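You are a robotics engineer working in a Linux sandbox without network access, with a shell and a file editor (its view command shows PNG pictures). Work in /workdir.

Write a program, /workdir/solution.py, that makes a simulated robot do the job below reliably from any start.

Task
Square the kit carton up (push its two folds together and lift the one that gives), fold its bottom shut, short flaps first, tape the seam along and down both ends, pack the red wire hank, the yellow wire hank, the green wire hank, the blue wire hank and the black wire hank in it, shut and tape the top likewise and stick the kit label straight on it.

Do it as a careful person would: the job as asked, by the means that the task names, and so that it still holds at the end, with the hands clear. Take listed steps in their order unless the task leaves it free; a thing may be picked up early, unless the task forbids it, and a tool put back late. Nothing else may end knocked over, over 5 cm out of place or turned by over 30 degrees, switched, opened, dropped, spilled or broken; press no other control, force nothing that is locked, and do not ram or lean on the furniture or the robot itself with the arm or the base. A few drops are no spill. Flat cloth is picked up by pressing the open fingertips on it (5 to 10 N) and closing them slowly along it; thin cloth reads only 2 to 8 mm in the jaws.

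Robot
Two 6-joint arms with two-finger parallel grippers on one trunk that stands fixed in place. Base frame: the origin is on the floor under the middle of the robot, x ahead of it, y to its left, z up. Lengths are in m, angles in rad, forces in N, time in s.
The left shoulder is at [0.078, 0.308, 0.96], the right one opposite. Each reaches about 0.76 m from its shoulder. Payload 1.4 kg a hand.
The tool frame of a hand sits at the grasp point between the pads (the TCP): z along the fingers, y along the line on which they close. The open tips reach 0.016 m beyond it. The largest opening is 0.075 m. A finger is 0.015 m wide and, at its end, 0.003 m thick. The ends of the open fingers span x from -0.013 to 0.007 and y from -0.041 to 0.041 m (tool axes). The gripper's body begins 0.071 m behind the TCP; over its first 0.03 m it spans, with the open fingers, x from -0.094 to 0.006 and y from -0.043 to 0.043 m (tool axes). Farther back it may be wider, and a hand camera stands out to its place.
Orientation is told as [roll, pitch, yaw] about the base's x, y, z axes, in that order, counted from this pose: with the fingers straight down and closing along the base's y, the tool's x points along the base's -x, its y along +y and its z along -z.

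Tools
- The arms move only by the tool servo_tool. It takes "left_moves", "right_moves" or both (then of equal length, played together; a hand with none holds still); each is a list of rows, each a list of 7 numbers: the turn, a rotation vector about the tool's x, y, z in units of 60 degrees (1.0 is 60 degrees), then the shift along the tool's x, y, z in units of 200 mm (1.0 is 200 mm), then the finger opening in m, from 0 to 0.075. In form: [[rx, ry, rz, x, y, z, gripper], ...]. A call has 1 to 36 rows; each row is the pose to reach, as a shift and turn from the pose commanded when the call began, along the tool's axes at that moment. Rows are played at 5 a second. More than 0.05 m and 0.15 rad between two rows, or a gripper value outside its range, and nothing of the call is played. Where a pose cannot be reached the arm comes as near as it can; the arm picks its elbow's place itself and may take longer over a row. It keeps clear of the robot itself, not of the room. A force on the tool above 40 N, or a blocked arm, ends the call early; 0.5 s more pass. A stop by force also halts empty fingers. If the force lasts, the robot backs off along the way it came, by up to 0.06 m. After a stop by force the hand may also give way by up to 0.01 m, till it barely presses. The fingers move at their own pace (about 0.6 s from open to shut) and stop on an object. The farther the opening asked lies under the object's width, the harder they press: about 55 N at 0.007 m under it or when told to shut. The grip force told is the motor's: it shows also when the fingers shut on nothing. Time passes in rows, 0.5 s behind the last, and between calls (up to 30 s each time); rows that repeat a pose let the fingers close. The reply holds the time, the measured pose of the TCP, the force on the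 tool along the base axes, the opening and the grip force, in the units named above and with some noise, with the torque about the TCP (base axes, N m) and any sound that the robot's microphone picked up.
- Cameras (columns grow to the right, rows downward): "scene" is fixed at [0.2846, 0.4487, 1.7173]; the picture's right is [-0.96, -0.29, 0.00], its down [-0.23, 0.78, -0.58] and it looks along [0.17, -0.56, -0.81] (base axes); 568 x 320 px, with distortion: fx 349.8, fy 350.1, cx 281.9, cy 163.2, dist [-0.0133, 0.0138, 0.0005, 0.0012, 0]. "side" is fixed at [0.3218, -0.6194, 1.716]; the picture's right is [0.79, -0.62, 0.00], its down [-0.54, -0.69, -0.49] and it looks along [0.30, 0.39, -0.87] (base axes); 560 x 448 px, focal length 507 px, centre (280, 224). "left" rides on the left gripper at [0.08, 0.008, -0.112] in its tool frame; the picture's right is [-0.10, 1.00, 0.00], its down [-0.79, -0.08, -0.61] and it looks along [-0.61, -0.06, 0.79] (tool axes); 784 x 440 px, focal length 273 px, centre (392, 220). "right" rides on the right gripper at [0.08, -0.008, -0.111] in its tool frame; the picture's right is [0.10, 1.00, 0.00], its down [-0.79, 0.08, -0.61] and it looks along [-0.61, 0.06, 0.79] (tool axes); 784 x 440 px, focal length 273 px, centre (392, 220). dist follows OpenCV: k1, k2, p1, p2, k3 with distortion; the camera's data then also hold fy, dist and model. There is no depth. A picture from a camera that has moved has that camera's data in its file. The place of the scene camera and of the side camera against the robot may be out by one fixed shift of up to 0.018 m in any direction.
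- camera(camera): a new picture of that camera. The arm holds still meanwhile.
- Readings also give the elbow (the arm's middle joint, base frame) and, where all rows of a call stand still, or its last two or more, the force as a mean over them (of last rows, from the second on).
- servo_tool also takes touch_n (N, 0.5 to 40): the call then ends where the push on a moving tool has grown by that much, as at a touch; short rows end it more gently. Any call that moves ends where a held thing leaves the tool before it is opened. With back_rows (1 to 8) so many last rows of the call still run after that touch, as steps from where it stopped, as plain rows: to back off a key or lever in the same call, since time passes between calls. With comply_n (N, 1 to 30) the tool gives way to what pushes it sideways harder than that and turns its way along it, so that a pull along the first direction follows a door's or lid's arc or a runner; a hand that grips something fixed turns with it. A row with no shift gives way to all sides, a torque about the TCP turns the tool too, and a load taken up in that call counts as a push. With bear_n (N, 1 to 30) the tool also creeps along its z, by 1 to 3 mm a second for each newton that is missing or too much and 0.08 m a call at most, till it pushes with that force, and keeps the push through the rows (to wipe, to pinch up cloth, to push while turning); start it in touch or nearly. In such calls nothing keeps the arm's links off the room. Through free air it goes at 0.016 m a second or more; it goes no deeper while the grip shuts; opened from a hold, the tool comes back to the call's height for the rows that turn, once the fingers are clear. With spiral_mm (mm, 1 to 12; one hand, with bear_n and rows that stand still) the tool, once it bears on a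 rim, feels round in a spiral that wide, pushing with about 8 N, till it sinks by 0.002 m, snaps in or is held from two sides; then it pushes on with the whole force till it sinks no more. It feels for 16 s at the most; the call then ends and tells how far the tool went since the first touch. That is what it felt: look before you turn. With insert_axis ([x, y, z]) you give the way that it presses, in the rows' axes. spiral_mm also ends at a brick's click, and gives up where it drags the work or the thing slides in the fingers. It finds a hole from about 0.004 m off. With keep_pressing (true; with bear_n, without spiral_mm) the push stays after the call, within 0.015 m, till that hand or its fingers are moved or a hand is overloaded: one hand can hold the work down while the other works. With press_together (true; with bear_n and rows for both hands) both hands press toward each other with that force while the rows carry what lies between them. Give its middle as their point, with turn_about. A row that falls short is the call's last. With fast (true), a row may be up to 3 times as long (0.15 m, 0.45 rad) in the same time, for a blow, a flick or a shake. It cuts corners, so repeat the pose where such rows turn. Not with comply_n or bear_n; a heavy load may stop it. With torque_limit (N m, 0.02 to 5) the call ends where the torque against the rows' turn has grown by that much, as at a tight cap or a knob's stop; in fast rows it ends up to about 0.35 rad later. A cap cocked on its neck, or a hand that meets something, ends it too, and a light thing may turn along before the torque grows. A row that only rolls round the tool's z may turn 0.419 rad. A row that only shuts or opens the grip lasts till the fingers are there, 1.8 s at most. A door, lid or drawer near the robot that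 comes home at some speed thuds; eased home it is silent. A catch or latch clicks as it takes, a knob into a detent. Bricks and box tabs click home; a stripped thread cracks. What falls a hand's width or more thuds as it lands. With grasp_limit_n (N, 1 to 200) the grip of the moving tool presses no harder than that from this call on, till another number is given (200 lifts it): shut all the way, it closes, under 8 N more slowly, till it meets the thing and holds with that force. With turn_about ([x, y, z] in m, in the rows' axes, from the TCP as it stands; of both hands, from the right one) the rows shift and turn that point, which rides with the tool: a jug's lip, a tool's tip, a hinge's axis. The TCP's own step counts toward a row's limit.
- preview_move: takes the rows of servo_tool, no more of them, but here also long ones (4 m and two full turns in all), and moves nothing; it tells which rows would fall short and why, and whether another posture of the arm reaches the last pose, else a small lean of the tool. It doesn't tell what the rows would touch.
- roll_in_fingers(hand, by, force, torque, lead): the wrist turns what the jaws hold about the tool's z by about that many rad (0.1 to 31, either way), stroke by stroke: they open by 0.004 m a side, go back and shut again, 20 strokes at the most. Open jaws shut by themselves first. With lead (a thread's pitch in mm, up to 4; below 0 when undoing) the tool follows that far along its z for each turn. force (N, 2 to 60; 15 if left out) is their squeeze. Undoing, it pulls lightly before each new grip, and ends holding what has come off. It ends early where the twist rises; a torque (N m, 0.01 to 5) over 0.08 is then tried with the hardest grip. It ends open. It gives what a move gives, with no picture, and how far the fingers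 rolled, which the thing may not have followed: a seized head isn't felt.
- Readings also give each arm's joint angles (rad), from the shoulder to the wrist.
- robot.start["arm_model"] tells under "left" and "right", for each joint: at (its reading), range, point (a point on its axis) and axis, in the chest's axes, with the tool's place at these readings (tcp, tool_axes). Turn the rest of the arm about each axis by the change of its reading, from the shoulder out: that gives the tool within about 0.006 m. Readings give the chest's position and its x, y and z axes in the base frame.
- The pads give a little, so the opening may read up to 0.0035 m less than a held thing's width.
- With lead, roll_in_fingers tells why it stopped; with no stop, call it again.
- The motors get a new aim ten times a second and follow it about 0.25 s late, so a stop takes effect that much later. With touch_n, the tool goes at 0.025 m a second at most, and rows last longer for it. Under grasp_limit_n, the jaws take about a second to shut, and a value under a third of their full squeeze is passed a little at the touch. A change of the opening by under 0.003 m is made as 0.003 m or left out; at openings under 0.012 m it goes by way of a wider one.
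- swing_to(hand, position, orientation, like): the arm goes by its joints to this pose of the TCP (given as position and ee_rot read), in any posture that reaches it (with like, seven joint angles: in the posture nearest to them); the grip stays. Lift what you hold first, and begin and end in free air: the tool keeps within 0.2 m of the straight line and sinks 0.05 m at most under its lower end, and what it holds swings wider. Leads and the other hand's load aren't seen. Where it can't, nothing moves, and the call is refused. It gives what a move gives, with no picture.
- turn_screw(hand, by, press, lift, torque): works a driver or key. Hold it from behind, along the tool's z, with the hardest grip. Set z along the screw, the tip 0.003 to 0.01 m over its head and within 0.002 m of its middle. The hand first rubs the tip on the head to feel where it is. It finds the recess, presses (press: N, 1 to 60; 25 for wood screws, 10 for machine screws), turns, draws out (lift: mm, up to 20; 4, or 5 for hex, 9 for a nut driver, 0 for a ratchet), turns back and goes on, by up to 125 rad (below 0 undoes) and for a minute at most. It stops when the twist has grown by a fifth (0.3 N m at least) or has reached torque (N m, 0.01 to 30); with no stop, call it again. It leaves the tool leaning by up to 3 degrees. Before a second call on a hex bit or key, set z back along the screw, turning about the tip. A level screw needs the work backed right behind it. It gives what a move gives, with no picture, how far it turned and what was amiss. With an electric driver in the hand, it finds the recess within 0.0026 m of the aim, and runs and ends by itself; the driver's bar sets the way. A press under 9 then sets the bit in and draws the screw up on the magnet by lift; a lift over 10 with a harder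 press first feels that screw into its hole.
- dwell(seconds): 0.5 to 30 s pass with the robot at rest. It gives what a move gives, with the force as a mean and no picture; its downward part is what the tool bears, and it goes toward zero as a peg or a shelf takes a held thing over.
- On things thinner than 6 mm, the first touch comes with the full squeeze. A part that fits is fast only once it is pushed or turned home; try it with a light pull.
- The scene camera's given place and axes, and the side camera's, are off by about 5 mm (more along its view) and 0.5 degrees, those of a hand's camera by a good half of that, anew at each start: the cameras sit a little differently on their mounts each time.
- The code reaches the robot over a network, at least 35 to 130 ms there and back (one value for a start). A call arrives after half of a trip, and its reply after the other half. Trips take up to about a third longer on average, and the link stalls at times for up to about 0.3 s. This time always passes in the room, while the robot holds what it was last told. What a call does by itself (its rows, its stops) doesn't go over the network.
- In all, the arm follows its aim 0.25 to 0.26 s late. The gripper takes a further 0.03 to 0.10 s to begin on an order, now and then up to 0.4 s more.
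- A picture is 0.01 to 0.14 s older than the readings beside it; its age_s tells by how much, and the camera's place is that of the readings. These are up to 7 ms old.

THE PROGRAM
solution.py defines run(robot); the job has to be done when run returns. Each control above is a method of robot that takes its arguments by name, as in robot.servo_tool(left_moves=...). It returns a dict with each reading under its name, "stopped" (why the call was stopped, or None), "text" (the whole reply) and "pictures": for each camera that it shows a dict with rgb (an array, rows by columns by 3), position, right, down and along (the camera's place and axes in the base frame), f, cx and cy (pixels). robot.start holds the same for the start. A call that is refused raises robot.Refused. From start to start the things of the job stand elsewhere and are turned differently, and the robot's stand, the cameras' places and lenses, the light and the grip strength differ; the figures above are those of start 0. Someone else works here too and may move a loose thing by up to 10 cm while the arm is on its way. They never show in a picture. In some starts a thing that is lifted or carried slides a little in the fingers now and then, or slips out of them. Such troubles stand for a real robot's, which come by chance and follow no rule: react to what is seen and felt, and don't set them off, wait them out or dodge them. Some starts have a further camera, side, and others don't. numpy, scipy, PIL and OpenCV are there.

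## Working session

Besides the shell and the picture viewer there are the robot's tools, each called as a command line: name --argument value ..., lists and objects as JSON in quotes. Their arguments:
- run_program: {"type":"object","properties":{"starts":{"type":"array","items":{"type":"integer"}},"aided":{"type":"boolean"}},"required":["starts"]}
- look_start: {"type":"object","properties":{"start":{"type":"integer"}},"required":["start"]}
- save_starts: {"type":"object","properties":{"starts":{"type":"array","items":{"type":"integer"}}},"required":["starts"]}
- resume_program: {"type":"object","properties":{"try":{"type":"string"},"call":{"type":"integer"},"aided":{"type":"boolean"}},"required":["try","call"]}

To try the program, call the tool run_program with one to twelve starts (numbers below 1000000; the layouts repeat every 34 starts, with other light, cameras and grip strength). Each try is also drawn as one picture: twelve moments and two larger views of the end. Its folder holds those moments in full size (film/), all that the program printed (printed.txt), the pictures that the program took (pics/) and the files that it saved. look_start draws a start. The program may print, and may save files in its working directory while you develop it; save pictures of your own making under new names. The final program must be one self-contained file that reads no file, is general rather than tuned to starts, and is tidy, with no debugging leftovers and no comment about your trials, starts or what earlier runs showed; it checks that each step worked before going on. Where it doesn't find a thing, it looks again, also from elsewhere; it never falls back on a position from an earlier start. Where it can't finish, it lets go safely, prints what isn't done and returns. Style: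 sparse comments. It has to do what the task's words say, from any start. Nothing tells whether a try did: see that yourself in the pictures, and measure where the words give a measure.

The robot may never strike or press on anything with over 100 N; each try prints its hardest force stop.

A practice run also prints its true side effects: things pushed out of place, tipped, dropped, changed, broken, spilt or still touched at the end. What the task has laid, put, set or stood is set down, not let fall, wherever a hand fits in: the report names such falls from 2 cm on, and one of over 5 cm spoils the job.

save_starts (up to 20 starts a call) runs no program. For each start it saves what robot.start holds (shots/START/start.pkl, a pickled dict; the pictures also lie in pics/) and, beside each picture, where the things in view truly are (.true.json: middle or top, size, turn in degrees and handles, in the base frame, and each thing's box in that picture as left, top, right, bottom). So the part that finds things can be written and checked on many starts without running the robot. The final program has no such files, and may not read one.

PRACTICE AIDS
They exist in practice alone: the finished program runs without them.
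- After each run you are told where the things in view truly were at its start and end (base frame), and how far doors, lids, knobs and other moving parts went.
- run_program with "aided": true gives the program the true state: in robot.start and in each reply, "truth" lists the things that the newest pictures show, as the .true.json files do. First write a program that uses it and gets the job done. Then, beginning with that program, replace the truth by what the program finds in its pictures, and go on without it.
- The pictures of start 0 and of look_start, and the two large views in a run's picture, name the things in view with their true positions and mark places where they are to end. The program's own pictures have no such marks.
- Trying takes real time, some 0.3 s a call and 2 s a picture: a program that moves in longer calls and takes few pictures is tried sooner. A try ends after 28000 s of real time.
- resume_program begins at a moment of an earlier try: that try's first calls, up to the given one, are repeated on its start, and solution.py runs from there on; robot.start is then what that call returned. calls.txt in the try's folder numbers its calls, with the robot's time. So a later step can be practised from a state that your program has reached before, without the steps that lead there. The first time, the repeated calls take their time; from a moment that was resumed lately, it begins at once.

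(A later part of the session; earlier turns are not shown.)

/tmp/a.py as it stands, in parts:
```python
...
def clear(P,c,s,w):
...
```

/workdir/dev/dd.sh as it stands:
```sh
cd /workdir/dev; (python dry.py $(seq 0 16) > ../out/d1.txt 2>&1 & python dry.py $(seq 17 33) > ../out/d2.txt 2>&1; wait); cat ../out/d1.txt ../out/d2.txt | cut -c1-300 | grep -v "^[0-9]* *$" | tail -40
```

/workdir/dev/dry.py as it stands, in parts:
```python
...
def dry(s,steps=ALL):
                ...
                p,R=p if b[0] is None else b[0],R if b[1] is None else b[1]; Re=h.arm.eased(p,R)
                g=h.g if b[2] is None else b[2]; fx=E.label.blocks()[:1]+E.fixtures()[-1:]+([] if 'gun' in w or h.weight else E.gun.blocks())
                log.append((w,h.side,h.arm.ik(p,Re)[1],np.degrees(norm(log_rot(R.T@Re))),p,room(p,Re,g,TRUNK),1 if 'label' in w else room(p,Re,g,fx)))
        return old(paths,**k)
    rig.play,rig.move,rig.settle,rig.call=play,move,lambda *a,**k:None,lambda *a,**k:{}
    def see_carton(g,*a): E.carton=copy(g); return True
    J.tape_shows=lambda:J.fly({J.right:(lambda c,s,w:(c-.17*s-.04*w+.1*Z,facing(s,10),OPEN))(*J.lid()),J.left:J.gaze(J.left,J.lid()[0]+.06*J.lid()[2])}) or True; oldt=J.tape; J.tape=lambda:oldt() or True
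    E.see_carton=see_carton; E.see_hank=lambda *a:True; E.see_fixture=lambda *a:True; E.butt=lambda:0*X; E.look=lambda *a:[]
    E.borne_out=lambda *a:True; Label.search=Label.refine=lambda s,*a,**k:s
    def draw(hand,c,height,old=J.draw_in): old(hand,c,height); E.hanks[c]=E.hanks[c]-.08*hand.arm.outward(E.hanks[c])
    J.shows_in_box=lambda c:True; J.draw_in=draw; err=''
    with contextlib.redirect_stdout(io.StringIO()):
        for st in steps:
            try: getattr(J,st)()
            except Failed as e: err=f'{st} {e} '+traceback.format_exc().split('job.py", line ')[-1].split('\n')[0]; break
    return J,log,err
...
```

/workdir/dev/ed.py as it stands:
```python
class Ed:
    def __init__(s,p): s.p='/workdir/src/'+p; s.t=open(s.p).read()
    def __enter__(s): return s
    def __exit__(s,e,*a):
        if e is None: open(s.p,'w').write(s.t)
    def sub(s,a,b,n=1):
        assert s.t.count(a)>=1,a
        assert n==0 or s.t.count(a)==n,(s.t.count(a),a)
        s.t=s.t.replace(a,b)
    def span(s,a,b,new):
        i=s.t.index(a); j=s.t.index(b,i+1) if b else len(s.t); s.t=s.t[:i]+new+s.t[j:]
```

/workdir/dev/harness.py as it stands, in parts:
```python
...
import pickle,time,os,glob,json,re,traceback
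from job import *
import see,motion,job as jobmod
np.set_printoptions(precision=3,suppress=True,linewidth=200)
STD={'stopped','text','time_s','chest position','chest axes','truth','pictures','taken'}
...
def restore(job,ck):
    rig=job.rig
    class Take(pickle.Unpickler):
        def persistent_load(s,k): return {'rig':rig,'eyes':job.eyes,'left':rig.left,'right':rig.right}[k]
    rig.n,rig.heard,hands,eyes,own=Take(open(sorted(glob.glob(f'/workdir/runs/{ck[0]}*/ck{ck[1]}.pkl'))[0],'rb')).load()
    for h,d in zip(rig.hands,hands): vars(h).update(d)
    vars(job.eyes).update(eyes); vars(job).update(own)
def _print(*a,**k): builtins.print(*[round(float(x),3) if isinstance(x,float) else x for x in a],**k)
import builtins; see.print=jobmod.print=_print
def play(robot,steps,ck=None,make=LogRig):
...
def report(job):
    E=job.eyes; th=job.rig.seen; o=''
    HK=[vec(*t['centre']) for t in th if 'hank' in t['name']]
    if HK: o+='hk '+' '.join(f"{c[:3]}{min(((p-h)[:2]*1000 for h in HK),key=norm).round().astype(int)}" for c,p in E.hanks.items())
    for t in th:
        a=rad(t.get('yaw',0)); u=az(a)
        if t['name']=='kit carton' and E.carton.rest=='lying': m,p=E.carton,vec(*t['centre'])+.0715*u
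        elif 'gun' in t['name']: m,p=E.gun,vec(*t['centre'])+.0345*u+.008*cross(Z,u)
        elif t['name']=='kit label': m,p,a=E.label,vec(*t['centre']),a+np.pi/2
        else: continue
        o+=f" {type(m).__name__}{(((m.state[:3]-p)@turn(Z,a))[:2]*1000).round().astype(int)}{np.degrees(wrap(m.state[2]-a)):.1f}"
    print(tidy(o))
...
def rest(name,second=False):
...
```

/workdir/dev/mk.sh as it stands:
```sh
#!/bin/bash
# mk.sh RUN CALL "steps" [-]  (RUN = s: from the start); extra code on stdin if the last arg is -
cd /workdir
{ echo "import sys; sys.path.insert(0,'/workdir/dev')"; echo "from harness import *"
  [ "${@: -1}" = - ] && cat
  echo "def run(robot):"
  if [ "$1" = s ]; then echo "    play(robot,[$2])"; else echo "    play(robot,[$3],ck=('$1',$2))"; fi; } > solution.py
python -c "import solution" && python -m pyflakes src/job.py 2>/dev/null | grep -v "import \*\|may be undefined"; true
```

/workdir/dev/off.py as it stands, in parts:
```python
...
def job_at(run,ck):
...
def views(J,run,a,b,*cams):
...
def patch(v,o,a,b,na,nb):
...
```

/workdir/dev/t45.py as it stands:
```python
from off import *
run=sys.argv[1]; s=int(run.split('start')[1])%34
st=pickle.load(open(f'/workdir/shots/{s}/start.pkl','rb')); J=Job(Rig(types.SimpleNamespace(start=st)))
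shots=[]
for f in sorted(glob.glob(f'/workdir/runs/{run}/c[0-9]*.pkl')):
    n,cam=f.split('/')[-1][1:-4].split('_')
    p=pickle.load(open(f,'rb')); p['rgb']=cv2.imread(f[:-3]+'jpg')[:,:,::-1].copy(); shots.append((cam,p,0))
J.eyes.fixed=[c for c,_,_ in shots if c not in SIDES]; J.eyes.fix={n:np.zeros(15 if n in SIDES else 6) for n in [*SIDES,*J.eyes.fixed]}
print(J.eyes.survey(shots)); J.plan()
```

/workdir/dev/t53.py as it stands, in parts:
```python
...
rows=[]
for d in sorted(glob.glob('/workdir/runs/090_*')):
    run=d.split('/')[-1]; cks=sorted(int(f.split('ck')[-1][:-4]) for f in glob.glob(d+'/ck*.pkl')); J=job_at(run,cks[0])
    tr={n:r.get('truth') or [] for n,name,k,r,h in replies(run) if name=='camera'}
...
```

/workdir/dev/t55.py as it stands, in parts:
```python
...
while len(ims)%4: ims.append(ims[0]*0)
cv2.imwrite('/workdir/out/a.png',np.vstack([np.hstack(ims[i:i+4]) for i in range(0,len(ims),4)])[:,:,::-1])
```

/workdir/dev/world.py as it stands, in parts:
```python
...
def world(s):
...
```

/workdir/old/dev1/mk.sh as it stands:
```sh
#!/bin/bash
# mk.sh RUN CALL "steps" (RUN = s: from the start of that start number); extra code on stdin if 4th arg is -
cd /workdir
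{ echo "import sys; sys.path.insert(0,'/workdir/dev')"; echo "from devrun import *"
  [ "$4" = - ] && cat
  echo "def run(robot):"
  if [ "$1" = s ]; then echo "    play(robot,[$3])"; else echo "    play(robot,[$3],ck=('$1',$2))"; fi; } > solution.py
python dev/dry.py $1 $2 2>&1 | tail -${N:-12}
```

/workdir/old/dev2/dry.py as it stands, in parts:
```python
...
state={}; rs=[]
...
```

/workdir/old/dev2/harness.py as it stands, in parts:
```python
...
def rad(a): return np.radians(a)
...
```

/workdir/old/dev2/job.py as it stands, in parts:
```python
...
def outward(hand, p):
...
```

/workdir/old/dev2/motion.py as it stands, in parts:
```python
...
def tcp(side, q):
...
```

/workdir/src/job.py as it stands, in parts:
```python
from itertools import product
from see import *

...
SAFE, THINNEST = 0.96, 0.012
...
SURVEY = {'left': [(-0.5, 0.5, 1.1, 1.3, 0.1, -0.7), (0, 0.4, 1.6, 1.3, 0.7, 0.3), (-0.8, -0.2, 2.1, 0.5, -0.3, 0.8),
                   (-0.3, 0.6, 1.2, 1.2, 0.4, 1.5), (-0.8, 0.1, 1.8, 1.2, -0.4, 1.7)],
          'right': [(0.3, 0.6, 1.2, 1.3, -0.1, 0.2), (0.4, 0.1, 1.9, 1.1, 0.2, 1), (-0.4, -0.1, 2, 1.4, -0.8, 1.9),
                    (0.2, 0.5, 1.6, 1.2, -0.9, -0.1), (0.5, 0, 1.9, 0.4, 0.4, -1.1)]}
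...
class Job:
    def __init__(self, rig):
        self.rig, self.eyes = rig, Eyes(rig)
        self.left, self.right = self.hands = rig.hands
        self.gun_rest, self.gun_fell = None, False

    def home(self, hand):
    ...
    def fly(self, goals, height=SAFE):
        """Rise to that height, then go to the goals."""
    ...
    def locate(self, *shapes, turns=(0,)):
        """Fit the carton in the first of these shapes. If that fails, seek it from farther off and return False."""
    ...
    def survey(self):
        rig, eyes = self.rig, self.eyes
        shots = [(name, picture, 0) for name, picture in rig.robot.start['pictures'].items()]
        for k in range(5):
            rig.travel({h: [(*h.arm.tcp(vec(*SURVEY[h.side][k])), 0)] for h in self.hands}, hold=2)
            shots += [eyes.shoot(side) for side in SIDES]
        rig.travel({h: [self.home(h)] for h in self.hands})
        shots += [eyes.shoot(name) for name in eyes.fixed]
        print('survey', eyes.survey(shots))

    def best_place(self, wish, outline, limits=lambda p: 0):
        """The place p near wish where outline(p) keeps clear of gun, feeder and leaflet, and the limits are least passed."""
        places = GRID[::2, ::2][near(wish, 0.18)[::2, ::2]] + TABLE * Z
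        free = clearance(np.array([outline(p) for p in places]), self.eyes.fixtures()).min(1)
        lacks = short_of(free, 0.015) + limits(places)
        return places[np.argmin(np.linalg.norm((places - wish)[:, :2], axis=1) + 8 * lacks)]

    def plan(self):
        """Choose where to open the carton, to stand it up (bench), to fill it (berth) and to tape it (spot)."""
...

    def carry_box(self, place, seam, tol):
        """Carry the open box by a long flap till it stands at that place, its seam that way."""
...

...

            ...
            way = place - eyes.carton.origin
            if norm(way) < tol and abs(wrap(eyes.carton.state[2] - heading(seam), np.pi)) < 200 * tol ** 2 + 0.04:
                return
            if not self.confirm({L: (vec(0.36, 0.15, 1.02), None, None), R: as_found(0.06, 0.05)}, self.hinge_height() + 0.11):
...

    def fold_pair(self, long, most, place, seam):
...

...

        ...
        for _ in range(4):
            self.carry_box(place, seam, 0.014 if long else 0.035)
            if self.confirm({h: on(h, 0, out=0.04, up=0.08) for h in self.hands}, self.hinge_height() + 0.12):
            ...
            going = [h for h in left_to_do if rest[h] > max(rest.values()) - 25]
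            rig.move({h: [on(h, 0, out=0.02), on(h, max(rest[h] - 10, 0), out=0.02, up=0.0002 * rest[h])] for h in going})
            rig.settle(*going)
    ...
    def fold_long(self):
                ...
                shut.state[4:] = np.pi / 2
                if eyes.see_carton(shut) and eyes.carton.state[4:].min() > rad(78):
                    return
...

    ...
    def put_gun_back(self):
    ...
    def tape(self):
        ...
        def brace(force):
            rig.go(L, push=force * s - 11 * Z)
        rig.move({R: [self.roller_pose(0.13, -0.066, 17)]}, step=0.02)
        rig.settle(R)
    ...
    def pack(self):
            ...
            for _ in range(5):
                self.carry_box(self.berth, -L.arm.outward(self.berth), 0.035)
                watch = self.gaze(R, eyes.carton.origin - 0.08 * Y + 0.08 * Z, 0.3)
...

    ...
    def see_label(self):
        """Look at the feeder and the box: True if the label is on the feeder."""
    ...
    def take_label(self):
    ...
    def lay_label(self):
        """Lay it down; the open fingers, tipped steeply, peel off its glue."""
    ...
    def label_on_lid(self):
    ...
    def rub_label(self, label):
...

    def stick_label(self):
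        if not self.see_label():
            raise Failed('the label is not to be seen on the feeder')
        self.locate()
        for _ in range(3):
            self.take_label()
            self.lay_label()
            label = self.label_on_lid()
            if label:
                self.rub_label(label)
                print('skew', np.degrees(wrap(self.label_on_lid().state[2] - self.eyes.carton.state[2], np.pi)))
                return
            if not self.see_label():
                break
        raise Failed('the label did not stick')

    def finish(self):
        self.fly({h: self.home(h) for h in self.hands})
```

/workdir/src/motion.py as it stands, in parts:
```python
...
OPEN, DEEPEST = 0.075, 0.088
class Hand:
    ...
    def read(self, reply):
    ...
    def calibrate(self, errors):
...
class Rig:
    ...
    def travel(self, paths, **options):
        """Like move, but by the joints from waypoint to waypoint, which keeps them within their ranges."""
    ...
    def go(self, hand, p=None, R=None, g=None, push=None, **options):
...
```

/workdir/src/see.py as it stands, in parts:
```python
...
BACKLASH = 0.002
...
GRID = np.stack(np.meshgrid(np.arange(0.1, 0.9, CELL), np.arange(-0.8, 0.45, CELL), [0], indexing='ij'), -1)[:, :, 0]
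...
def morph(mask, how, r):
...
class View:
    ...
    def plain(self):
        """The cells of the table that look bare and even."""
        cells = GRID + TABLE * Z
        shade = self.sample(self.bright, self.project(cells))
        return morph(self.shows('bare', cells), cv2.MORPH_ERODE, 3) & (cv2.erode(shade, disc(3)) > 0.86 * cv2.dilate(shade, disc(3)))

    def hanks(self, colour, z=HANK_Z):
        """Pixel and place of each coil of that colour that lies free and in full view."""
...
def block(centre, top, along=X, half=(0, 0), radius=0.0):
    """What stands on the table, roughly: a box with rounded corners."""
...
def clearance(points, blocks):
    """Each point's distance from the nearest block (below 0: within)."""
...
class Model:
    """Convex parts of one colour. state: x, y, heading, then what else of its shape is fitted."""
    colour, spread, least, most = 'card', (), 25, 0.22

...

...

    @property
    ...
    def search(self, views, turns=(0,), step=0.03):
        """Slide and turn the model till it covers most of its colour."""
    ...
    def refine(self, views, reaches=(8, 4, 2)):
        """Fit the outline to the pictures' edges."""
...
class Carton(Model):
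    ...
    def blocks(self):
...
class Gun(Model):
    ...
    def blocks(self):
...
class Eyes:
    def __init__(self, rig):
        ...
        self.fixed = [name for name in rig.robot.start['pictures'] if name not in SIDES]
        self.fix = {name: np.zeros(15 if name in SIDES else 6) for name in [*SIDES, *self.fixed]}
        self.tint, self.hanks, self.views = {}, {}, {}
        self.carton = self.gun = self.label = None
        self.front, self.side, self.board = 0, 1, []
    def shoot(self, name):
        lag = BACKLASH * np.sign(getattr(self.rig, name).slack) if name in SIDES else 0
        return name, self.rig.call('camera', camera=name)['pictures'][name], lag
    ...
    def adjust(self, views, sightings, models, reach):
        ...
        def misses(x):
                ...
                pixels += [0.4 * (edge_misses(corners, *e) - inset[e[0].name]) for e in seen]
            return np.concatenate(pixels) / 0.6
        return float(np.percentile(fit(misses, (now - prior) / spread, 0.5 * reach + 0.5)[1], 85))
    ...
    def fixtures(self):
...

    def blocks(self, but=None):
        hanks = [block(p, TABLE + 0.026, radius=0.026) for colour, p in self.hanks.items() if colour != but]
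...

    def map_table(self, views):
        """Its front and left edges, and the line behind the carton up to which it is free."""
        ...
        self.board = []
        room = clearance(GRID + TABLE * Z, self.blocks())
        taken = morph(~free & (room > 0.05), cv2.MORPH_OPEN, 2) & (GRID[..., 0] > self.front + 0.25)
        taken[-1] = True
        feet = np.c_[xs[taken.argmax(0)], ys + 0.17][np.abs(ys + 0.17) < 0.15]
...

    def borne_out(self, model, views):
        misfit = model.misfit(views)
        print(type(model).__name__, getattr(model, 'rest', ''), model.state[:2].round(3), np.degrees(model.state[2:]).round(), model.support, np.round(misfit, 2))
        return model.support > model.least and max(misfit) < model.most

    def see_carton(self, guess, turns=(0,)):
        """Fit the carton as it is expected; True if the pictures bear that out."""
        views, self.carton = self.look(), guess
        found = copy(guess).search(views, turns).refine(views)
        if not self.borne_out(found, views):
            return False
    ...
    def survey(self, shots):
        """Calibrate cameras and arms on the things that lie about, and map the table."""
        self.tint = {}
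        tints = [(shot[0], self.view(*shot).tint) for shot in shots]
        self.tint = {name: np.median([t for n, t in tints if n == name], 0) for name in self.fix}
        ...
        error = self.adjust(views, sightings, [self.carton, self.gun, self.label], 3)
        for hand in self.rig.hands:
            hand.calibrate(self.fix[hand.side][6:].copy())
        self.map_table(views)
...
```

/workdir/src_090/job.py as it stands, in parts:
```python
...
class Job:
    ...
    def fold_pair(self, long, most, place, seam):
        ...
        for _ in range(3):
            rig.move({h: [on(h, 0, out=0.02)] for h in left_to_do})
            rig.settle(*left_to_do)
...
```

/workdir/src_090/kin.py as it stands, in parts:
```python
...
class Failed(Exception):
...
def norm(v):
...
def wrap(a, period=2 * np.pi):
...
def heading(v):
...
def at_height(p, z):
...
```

```bash
cd /workdir/dev && PYTHONPATH=. python - <<'E'
from ed import Ed
with Ed('job.py') as e: e.sub(", out=0.02, up=0.0002 * rest[h])]",", out=0.02)]")
E
sed -i 's/E.back/E.board/g; s/np.round(\[E.front,E.side,E.board\],2)/np.round([E.front,E.side],2)/' world.py; rm ../out/world*.pkl
cat > t56.py <<'E'
from off import *
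from world import world
ims=[]
for d in sorted(glob.glob('/workdir/runs/090_*')):
    run=d.split('/')[-1]; cks=sorted(int(f.split('ck')[-1][:-4]) for f in glob.glob(d+'/ck*.pkl')); J=job_at(run,cks[0]); E=J.eyes
    vs=views(J,run,0,cks[0]); old=E.back; E.map_table(vs+[v for v in vs if v.name not in SIDES]); J.plan(); b=E.board[0]
    v=[v for v in vs if v.name=='scene'][-1]; im=patch(v,vec(.9,.3,TABLE),-.8*Y,-.7*X,320,280)
    px=lambda p:(int((.3-p[1])*400),int((.9-p[0])*400)); n=vec(-b[2][1],b[2][0]); f=b[0]-.15*b[2]
    im=(np.clip(im/np.percentile(im,95),0,1.1)**.7*230).astype('u1')
    cv2.line(im,px(f+.25*n),px(f-.25*n),(255,0,0),1); cv2.line(im,px((old,.05)),px((old,-.5)),(0,0,255),1); cv2.circle(im,px(J.spot),3,(0,255,0),-1); cv2.putText(im,run,(14,14),0,.5,(255,255,0),1); ims.append(im)
cv2.imwrite('/workdir/out/a.png',np.vstack([np.hstack(ims[i:i+4]) for i in range(0,len(ims),4)])[:,:,::-1])
E
python t56.py | cut -c1-120
```

```text
plan [ 0.37 -0.21  0.74] [ 0.4  -0.13  0.74] [ 0.41 -0.1   0.74] [ 0.48 -0.13  0.74]
plan [ 0.39 -0.18  0.74] [ 0.4  -0.13  0.74] [ 0.41 -0.1   0.74] [ 0.48 -0.15  0.74]
plan [ 0.33 -0.23  0.74] [ 0.34 -0.15  0.74] [ 0.33 -0.13  0.74] [ 0.48 -0.21  0.74]
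plan [ 0.46 -0.18  0.74] [ 0.4  -0.13  0.74] [ 0.41 -0.1   0.74] [ 0.47 -0.13  0.74]
plan [ 0.36 -0.23  0.74] [ 0.4  -0.13  0.74] [ 0.41 -0.1   0.74] [ 0.46 -0.11  0.74]
plan [ 0.43 -0.18  0.74] [ 0.4  -0.13  0.74] [ 0.41 -0.1   0.74] [ 0.47 -0.13  0.74]
plan [ 0.41 -0.2   0.74] [ 0.4  -0.13  0.74] [ 0.41 -0.1   0.74] [ 0.44 -0.07  0.74]
plan [ 0.45 -0.23  0.74] [ 0.45 -0.13  0.74] [ 0.45 -0.08  0.74] [ 0.46 -0.13  0.74]
plan [ 0.42 -0.16  0.74] [ 0.4  -0.13  0.74] [ 0.41 -0.1   0.74] [ 0.48 -0.15  0.74]
plan [ 0.4  -0.28  0.74] [ 0.4  -0.13  0.74] [ 0.4  -0.11  0.74] [ 0.45 -0.1   0.74]
plan [ 0.39 -0.2   0.74] [ 0.4  -0.13  0.74] [ 0.41 -0.1   0.74] [ 0.47 -0.14  0.74]
plan [ 0.4  -0.22  0.74] [ 0.4  -0.13  0.74] [ 0.39 -0.1   0.74] [ 0.5  -0.22  0.74]
```

View /workdir/out/a.png

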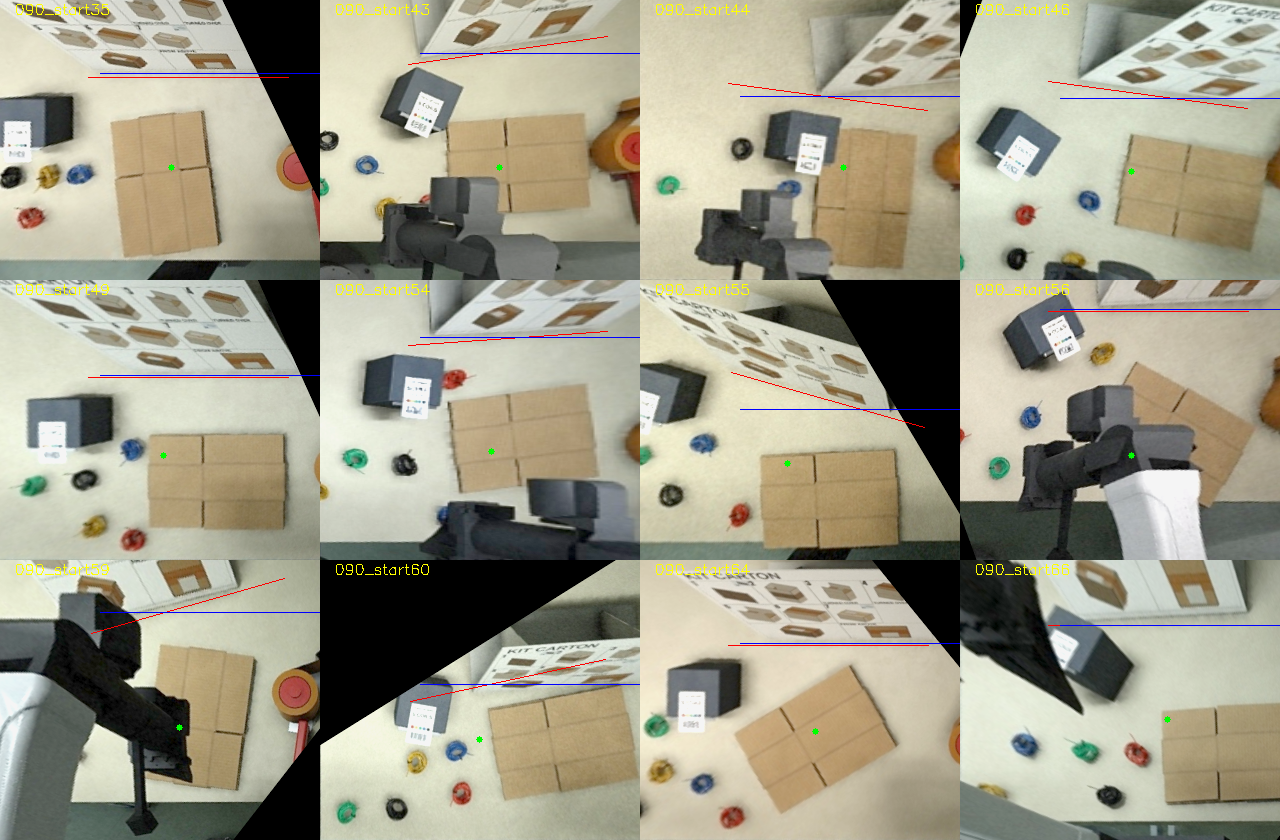

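```bash
cd /workdir/dev && PYTHONPATH=. python - <<'E'
from ed import Ed
with Ed('see.py') as e:
    e.span("        room = clearance(GRID + TABLE * Z, self.blocks())","        taken[-1] = True","""        cells = GRID + TABLE * Z
        known = (clearance(cells, self.blocks()) < 0.05) & (clearance(cells, self.carton.blocks()) > 0.05) | (clearance(cells, self.carton.blocks()) < 0.015)
        taken = morph(~free & ~known, cv2.MORPH_OPEN, 2) & (GRID[..., 0] > self.front + 0.25)
""")
E
python t56.py | cut -c1-120 | awk '{print $(NF-2),$(NF-1)}' | tr '\n' ';'
```

```text
0.48 -0.13;0.48 -0.15;0.46 -0.13;0.47 -0.13;0.49 -0.31;0.46 -0.13;0.44 -0.07;0.46 -0.13;0.48 -0.15;0.44 -0.07;0.47 -0.14;0.5 -0.22;
```

View /workdir/out/a.png

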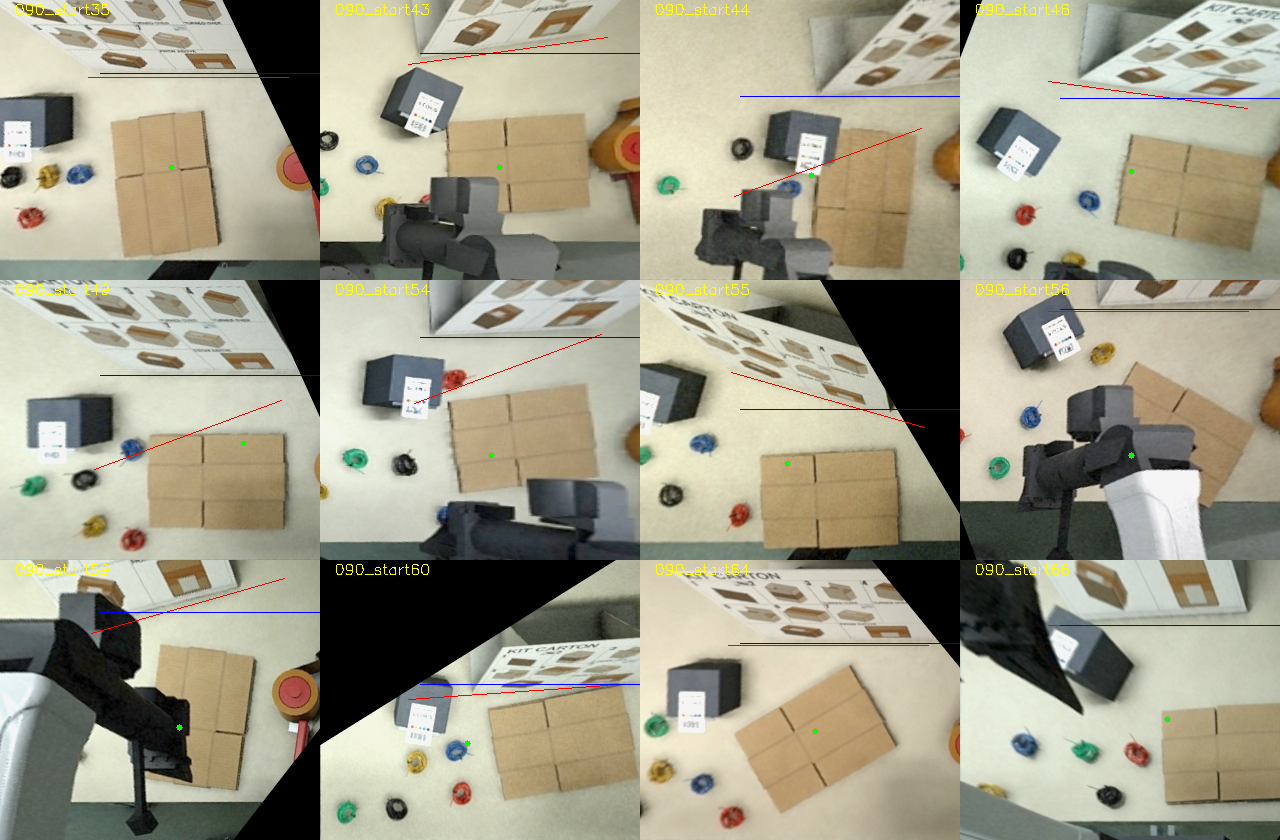

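```bash
cd /workdir/dev && PYTHONPATH=. python - <<'E'
from ed import Ed
with Ed('see.py') as e:
    e.span("        known = (clearance","        taken = morph","""        known = (clearance(cells, self.hank_blocks() + self.fixtures()) < 0.05) | (clearance(cells, self.carton.blocks()) < 0.02)
""")
    e.span("    def blocks(self, but=None):","    def map_table","""    def hank_blocks(self, but=None):
        return [block(p, TABLE + 0.026, radius=0.026) for colour, p in self.hanks.items() if colour != but]

    def blocks(self, but):
        return self.hank_blocks(but) + self.carton.blocks() + self.fixtures()

""")
E
sed -i 's/b=E.board\[0\]/b=E.board[0]; print(run,round(old,3),(b[0]-.15*b[2]).round(3),round(np.degrees(heading(b[2]))),J.spot[:2])/' t56.py; python t56.py | grep -v plan; rm -f ../out/world*.pkl; python t51.py | cut -d' ' -f1-5,9- | sed 's/lab .*\] //' | awk '{k=$0; sub(/^[0-9]+ /,"",k); sub(/ lab.*/,"",k); print}' | grep -v "0.47 -0.14" | cut -c1-130
```

```text
090_start35 0.715 [ 0.707 -0.17 ] 0 [ 0.48 -0.13]
090_start43 0.765 [ 0.773 -0.17 ] 8 [ 0.48 -0.15]
090_start44 0.66 [ 0.658 -0.17 ] -8 [ 0.48 -0.21]
090_start46 0.655 [ 0.662 -0.17 ] -8 [ 0.47 -0.13]
090_start49 0.66 [ 0.657 -0.17 ] 0 [ 0.46 -0.11]
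090_start54 0.755 [ 0.753 -0.17 ] 4 [ 0.47 -0.13]
090_start55 0.575 [ 0.6  -0.17] -16 [ 0.44 -0.07]
090_start56 0.825 [ 0.822 -0.17 ] 0 [ 0.46 -0.13]
090_start59 0.77 [ 0.785 -0.17 ] 16 [ 0.48 -0.15]
090_start60 0.59 [ 0.572 -0.17 ] 8 [ 0.44 -0.07]
090_start64 0.69 [ 0.687 -0.17 ] 0 [ 0.47 -0.14]
090_start66 0.735 [ 0.737 -0.17 ] 0 [ 0.5  -0.22]Traceback (most recent call last):
  File "/workdir/dev/t51.py", line 14, in <module>
    print(s,J.spot[:2],f'rL{range_from(L,J.spot):.2f} rR{range_from(R,J.spot):.3f} front{E.front:.2f} back{E.back:.2f} lab',E.label.origin[:2].round(2),*o)
                                                                                                           ^^^^^^
AttributeError: 'Eyes' object has no attribute 'back'
```

```bash
cd /workdir/dev && sed -i 's/ back{E.back:.2f} lab.,E.label.origin\[:2\].round(2)/'"'"'/' t51.py && python t51.py | grep -v "0.47 -0.14" | cut -c1-130
sed -i "s/E.borne_out=lambda \*a:True;/E.borne_out=lambda *a:True; E.views={s_:types.SimpleNamespace(wire_end=lambda *a:[]) for s_ in SIDES};/" dry.py; bash dd.sh
```

```text
0 [ 0.49 -0.2 ] rL0.66 rR0.441 front0.33 room 129 lead  90 m0.45 room  95 lead  95 m0.65
10 [ 0.49 -0.21] rL0.67 rR0.439 front0.19 room 132 lead  90 m0.38 room  99 lead  94 m0.58
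18 [ 0.44 -0.08] rL0.54 rR0.439 front0.27 room  90 lead  80 m0.87 room  29 lead  90 m0.82
21 [ 0.44 -0.08] rL0.54 rR0.439 front0.25 room  90 lead  80 m0.87 room  29 lead  90 m0.82
26 [ 0.44 -0.08] rL0.54 rR0.439 front0.19 room  90 lead  80 m0.87 room  29 lead  90 m0.82
27 [ 0.45 -0.09] rL0.55 rR0.443 front0.20 room  85 lead  86 m0.93 room  31 lead  96 m0.83
31 [ 0.47 -0.13] rL0.59 rR0.444 front0.19 room  90 lead  92 m1.00 room  48 lead  97 m0.88
32 [ 0.49 -0.21] rL0.67 rR0.439 front0.25 room 132 lead  90 m0.38 room  99 lead  94 m0.58
0  fold_pair:477l1/0 fold_pair:477r1/0 Btape:660r=9 Btape:659r=3
1   Fsqueeze_open:337r=3 Fsqueeze_open:345r=3 Fsqueeze_open:355r=3 Fsqueeze_open:358r=3 Btape:660r=8 Btape:659r=3
2   Btape:660r=8 Btape:659r=3
3  fold_pair:477r1/0 Btape:660r=8 Btape:659r=3
4   Btape:660r=8 Btape:659r=3
5   Fsqueeze_open:337r=3 Fsqueeze_open:345r=3 Fsqueeze_open:355r=3 Fsqueeze_open:358r=3 Btape:660r=8 Btape:659r=3
6   Btape:660r=8 Btape:659r=3
7   Btape:660r=8 Btape:659r=3
8   Btape:660r=8 Btape:659r=3
9   Fsqueeze_open:337r=3 Fsqueeze_open:345r=3 Fsqueeze_open:355r=3 Fsqueeze_open:358r=3 Btape:660r=8 Btape:659r=3
10  fold_pair:477l1/0 Fsqueeze_open:337r=3 Fsqueeze_open:345r=3 Fsqueeze_open:355r=3 Fsqueeze_open:358r=3 Btape:660r=7 Bfold_pair:486l=4 Btape:659r=3
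11   Btape:660r=8 Btape:659r=3
12   Fsqueeze_open:337r=3 Fsqueeze_open:345r=3 Fsqueeze_open:355r=3 Fsqueeze_open:358r=3 Btape:660r=8 Btape:659r=3
13   Btape:660r=8 Btape:659r=3
14   Btape:660r=8 Btape:659r=3
15   Ftake_hank:225l=1 Ftake_hank:227l=1 Fsqueeze_open:337r=3 Fsqueeze_open:345r=3 Fsqueeze_open:355r=3 Fsqueeze_open:358r=3 Btape:660r=8 Btape:659r=3
16   Btape:660r=8 Btape:659r=3
17  put_in:779l1/0 put_in:782l1/0 fold_pair:477r1/25 fold_pair:482r1/0 Btape:660r=8 Btape:659r=3
18   Btape:660r=7 Btape:659r=3
19   Btape:660r=8 Btape:659r=3
20   Fsqueeze_open:337r=3 Fsqueeze_open:345r=3 Fsqueeze_open:355r=3 Fsqueeze_open:358r=3 Btape:660r=8 Btape:659r=3
21   Btape:660r=7 Btape:659r=3
22  put_in:779l1/0 put_in:782l1/0 fold_pair:477r1/0 Fsqueeze_open:337r=5 Fsqueeze_open:345r=5 Fsqueeze_open:355r=5 Fsqueeze_open:358r=5 Btape:660r=8 Btape:659r=3
23   Btape:660r=8 Btape:659r=3
24   Btape:660r=8 Btape:659r=3
25   Fsqueeze_open:337r=3 Fsqueeze_open:345r=3 Fsqueeze_open:355r=3 Fsqueeze_open:358r=3 Btape:660r=8 Btape:659r=3
26   Fbreak_creases:380l=0 Fbreak_creases:385l=-5 Btape:660r=7 Btape:659r=3
27   Btape:660r=10 Btape:659r=3
28   Btape:660r=8 Btape:659r=3
29   Fsqueeze_open:337r=3 Fsqueeze_open:345r=3 Fsqueeze_open:355r=3 Fsqueeze_open:358r=3 Btape:660r=8 Btape:659r=3
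30   Fsqueeze_open:337r=3 Fsqueeze_open:345r=3 Fsqueeze_open:355r=3 Fsqueeze_open:358r=3 Btape:660r=8 Btape:659r=3
31   Fsqueeze_open:337r=3 Fsqueeze_open:345r=3 Fsqueeze_open:355r=3 Fsqueeze_open:358r=3 Btape:659r=3 Btape:660r=11
32  fold_pair:477l1/0 Btape:660r=7 Btape:659r=3
33   Fsqueeze_open:337r=3 Fsqueeze_open:345r=3 Fsqueeze_open:355r=3 Fsqueeze_open:358r=3 Btape:660r=8 Btape:659r=3
```

```bash
cd /workdir/dev && cat > /tmp/e2.py <<'E'
from ed import Ed
with Ed('see.py') as e:
    e.sub("    def borne_out(self, model, views):","    def borne_out(self, model, views, most=None):")
    e.sub("max(misfit) < model.most","max(misfit) < (most or model.most)")
    e.sub("def see_carton(self, guess, turns=(0,)):","def see_carton(self, guess, turns=(0,), most=None):")
    e.sub("""        found = copy(guess).search(views, turns).refine(views)
        if not self.borne_out(found, views):""","""        found = copy(guess).search(views, turns).refine(views)
        if not self.borne_out(found, views, most):""")
    e.sub("colour, spread, least, most = 'card', (), 25, 0.22","colour, spread, least, most = 'card', (), 25, 0.25")
    e.sub("""        self.fix = {name: np.zeros(15 if name in SIDES else 6) for name in [*SIDES, *self.fixed]}
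        self.tint, self.hanks, self.views = {}, {}, {}
""","""        self.fix, self.tint, self.hanks, self.views = {}, {}, {}, {}
""")
    e.sub("""        \"\"\"Calibrate cameras and arms on the things that lie about, and map the table.\"\"\"
        self.tint = {}
""","""        \"\"\"Calibrate cameras and arms on the things that lie about, and map the table. True if the views agree.\"\"\"
        self.fix = {name: np.zeros(15 if name in SIDES else 6) for name in [*SIDES, *self.fixed]}
        self.tint, self.hanks = {}, {}
""")
    e.sub("lag = BACKLASH * np.sign(getattr(self.rig, name).slack) if name in SIDES else 0","lag = BACKLASH * np.sign(getattr(self.rig, name).slack) if name in SIDES else 0")
    e.span("        for hand in self.rig.hands:\n            hand.calibrate",None,"""        print('survey', error)
        if error > 1.3 or not all(self.borne_out(copy(m).refine(views, [2]), views, 0.55 * m.most) for m in (self.carton, self.gun, self.label)):
            return False
        for hand in self.rig.hands:
            hand.calibrate(self.fix[hand.side][6:].copy())
        self.map_table(views)
        return True
""")
    e.sub("return np.concatenate(pixels) / 0.6","return np.concatenate([np.zeros(1), *pixels]) / 0.6")
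with Ed('job.py') as e:
    e.span("        shots = [(name, picture, 0)","    def best_place","""        shots = [(name, picture, 0) for name, picture in rig.robot.start['pictures'].items()]
        for aside in (0, 0.15, -0.15):
            for k in range(5):
                rig.travel({h: [(*h.arm.tcp(SURVEY[h.side][k] + aside * np.eye(6)[0]), 0)] for h in self.hands}, hold=2)
                shots += [eyes.shoot(side) for side in SIDES]
            rig.travel({h: [self.home(h)] for h in self.hands})
            if eyes.survey(shots + [eyes.shoot(name) for name in eyes.fixed]):
                return
            shots = []
        raise Failed('carton, tape gun and label are not all to be seen')

""")
    e.sub("def carry_box(self, place, seam, tol):","def carry_box(self, place, seam, exactly=False):")
    e.sub("""            if norm(way) < tol and abs(wrap(eyes.carton.state[2] - heading(seam), np.pi)) < 200 * tol ** 2 + 0.04:
""","""            off = norm(way), abs(wrap(eyes.carton.state[2] - heading(seam), np.pi))
            if np.less(off, (0.014, 0.08) if exactly else (0.035, 0.28)).all():
""")
    e.sub("self.carry_box(place, seam, 0.014 if long else 0.035)","self.carry_box(place, seam, exactly=long)")
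    e.sub("self.carry_box(self.berth, -L.arm.outward(self.berth), 0.035)","self.carry_box(self.berth, -L.arm.outward(self.berth))")
    e.sub("if eyes.see_carton(shut) and eyes","if eyes.see_carton(shut, most=0.35) and eyes")
    e.sub("""            rig.go(L, push=force * s - 11 * Z)
""","""            if not rig.go(L, push=force * s - 11 * Z):
                rig.go(L, push=-8 * Z)
""")
    e.span("    def stick_label(self):",None,'''    def stick_label(self):
        for _ in range(4):
            if self.see_label():
                self.locate()
                self.take_label()
            if self.hold:
                self.lay_label()
                label = self.label_on_lid()
                if label:
                    self.rub_label(label)
                    label = self.label_on_lid() or label
                    skew = abs(wrap(label.state[2] - self.eyes.carton.state[2], np.pi))
                    print('skew', np.degrees(skew))
                    if skew > rad(10):
                        raise Failed('the label sits askew')
                    return
        raise Failed('the label is not on the box')

    def finish(self):
        self.fly({h: self.home(h) for h in self.hands})

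    def let_go(self):
        """Put down what the hands hold and draw them clear."""
        if self.right.weight:
            self.put_gun_back()
        for hand in self.hands:
            if hand.g == 0 and hand.opening > THINNEST:
                self.rig.go(hand, at_height(hand.p, TABLE + 0.025), step=0.01, touch_n=8)
            self.rig.go(hand, g=max(hand.g, min(hand.opening + 0.02, OPEN)), hold=3)
        self.finish()


STEPS = (('find the things', Job.survey, Job.plan),
         ('square the carton up', Job.clear_hanks, Job.square_up, Job.stand_up),
         ('fold its bottom shut', Job.fold_short, Job.fold_long),
         ('tape its bottom', Job.seal),
         ('pack the hanks', Job.tip_over, Job.set_upright, Job.pack),
         ('fold its top shut', Job.fold_short, Job.fold_long),
         ('tape its top', Job.seal),
         ('stick the label on', Job.stick_label, Job.finish))


def run(robot):
    job = Job(Rig(robot))
    for k, (_, *actions) in enumerate(STEPS):
        try:
            for action in actions:
                action(job)
        except (Failed, robot.Refused) as trouble:
            print(f'Stopped, as {trouble}. Not done:', ', '.join(step[0] for step in STEPS[k:]))
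            with suppress(Failed, robot.Refused):
                job.let_go()
            return
    print('The kit is packed, taped and labelled.')
''')
    e.sub("from itertools import product\n","from contextlib import suppress\nfrom itertools import product\n")
    e.sub("self.gun_rest, self.gun_fell = None, False","self.opening_place = self.bench = self.berth = self.spot = None\n        self.gun_rest, self.gun_fell, self.hold = None, False, None")
E
PYTHONPATH=. python /tmp/e2.py && python - <<'E'
import re
t=open('/workdir/dev/harness.py').read()
t=t.replace("    vars(job.eyes).update(eyes); vars(job).update(own)\n","    vars(job.eyes).update(eyes); vars(job).update(own)\n    if 'back' in eyes and 'board' not in eyes: job.eyes.board=[block(vec(eyes['back']+.15,-.17,0),TABLE+.1,X,(.15,.25))]\n")
t=t.replace("from job import *\n","from job import *\ndel run\n")
open('/workdir/dev/harness.py','w').write(t)
t=open('/workdir/dev/world.py').read()
t=t.replace("E=job.eyes; th=","E=job.eyes; E.fix={n:np.zeros(15 if n in SIDES else 6) for n in [*SIDES,*E.fixed]}; th=")
open('/workdir/dev/world.py','w').write(t)
E
python dry.py 1 22 | cut -c1-150; python t45.py 090_start44 2>&1 | tail -6 | cut -c1-200; grep -h "^Carton lying\|^Gun\|^Label" ../runs/090_*/log.txt | awk '$(NF-2)>600 || ($1=="Gun" && $(NF-2)>120)' | head -3
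```

```text
survey 1.369
False
plan [ 0.32 -0.23  0.74] [ 0.34 -0.17  0.74] [ 0.33 -0.15  0.74] [ 0.5  -0.24  0.74]
Carton lying [ 0.443 -0.116] [-173.    2.    0.    0.   -0.   -0.] 1024 [0. 0.]
Gun  [ 0.498 -0.457] [11.] 335 [0.   0.06]
Carton lying [ 0.442 -0.115] [-173.    2.    0.    0.   -0.   -0.] 203 [0.01 0.  ]Traceback (most recent call last):
  File "/workdir/dev/dry.py", line 39, in <module>
    J,log,err=dry(s); bad={}
              ~~~^^^
  File "/workdir/dev/dry.py", line 34, in dry
    try: getattr(J,st)()
         ~~~~~~~~~~~~~^^
  File "/workdir/src/job.py", line 544, in fold_long
    if eyes.see_carton(shut, most=0.35) and eyes.carton.state[4:].min() > rad(78):
       ~~~~~~~~~~~~~~~^^^^^^^^^^^^^^^^^
TypeError: dry.<locals>.see_carton() got an unexpected keyword argument 'most'
```

```bash
cd /workdir/dev && sed -i 's/def see_carton(g,\*a)/def see_carton(g,*a,**k)/' dry.py && python dry.py 1 22 | cut -c1-100; sed -i "s/^    p=pickle.load(open(f,'rb')); p\['rgb'\]/    if int(n)>18: continue\n&/" t45.py; for r in 44 59 60; do python t45.py 090_start$r 2>&1 | tail -6 | cut -c1-100| sed 's/\[ 0\.[0-9 .-]*\] \[[0-9 .-]*\]//' | tr '\n' ';'; echo; done; cd .. && dev/mk.sh s "*ALL"
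```

```text
1   Fsqueeze_open:342r=3 Fsqueeze_open:350r=3 Fsqueeze_open:360r=3 Fsqueeze_open:363r=3 Btape:667r=8
22  put_in:786l1/0 put_in:789l1/0 fold_pair:483r1/0 Fsqueeze_open:342r=5 Fsqueeze_open:350r=5 Fsquee
survey 0.795;Carton lying  598 [0.01 0.01];Gun   194 [0.   0.03];Label   193 [0.12 0.03];True;plan  [ 0.34 -0.15  0.74] [ 0.46 -0.22  0.74];
survey 0.814;Carton lying  742 [0. 0.];Gun   209 [0.   0.05];Label  [0.599 0.271] [-25.] 79 [0.1  0.11];True;plan  [ 0.41 -0.1   0.74] [ 0.48 -0.15  0.74];
survey 0.828;Carton lying  698 [0. 0.];Gun   83 [0.   0.01];Label  [0.515 0.057] [-10.] 172 [0.08 0.04];True;plan  [ 0.4  -0.11  0.74] [ 0.43 -0.07  0.74];
```

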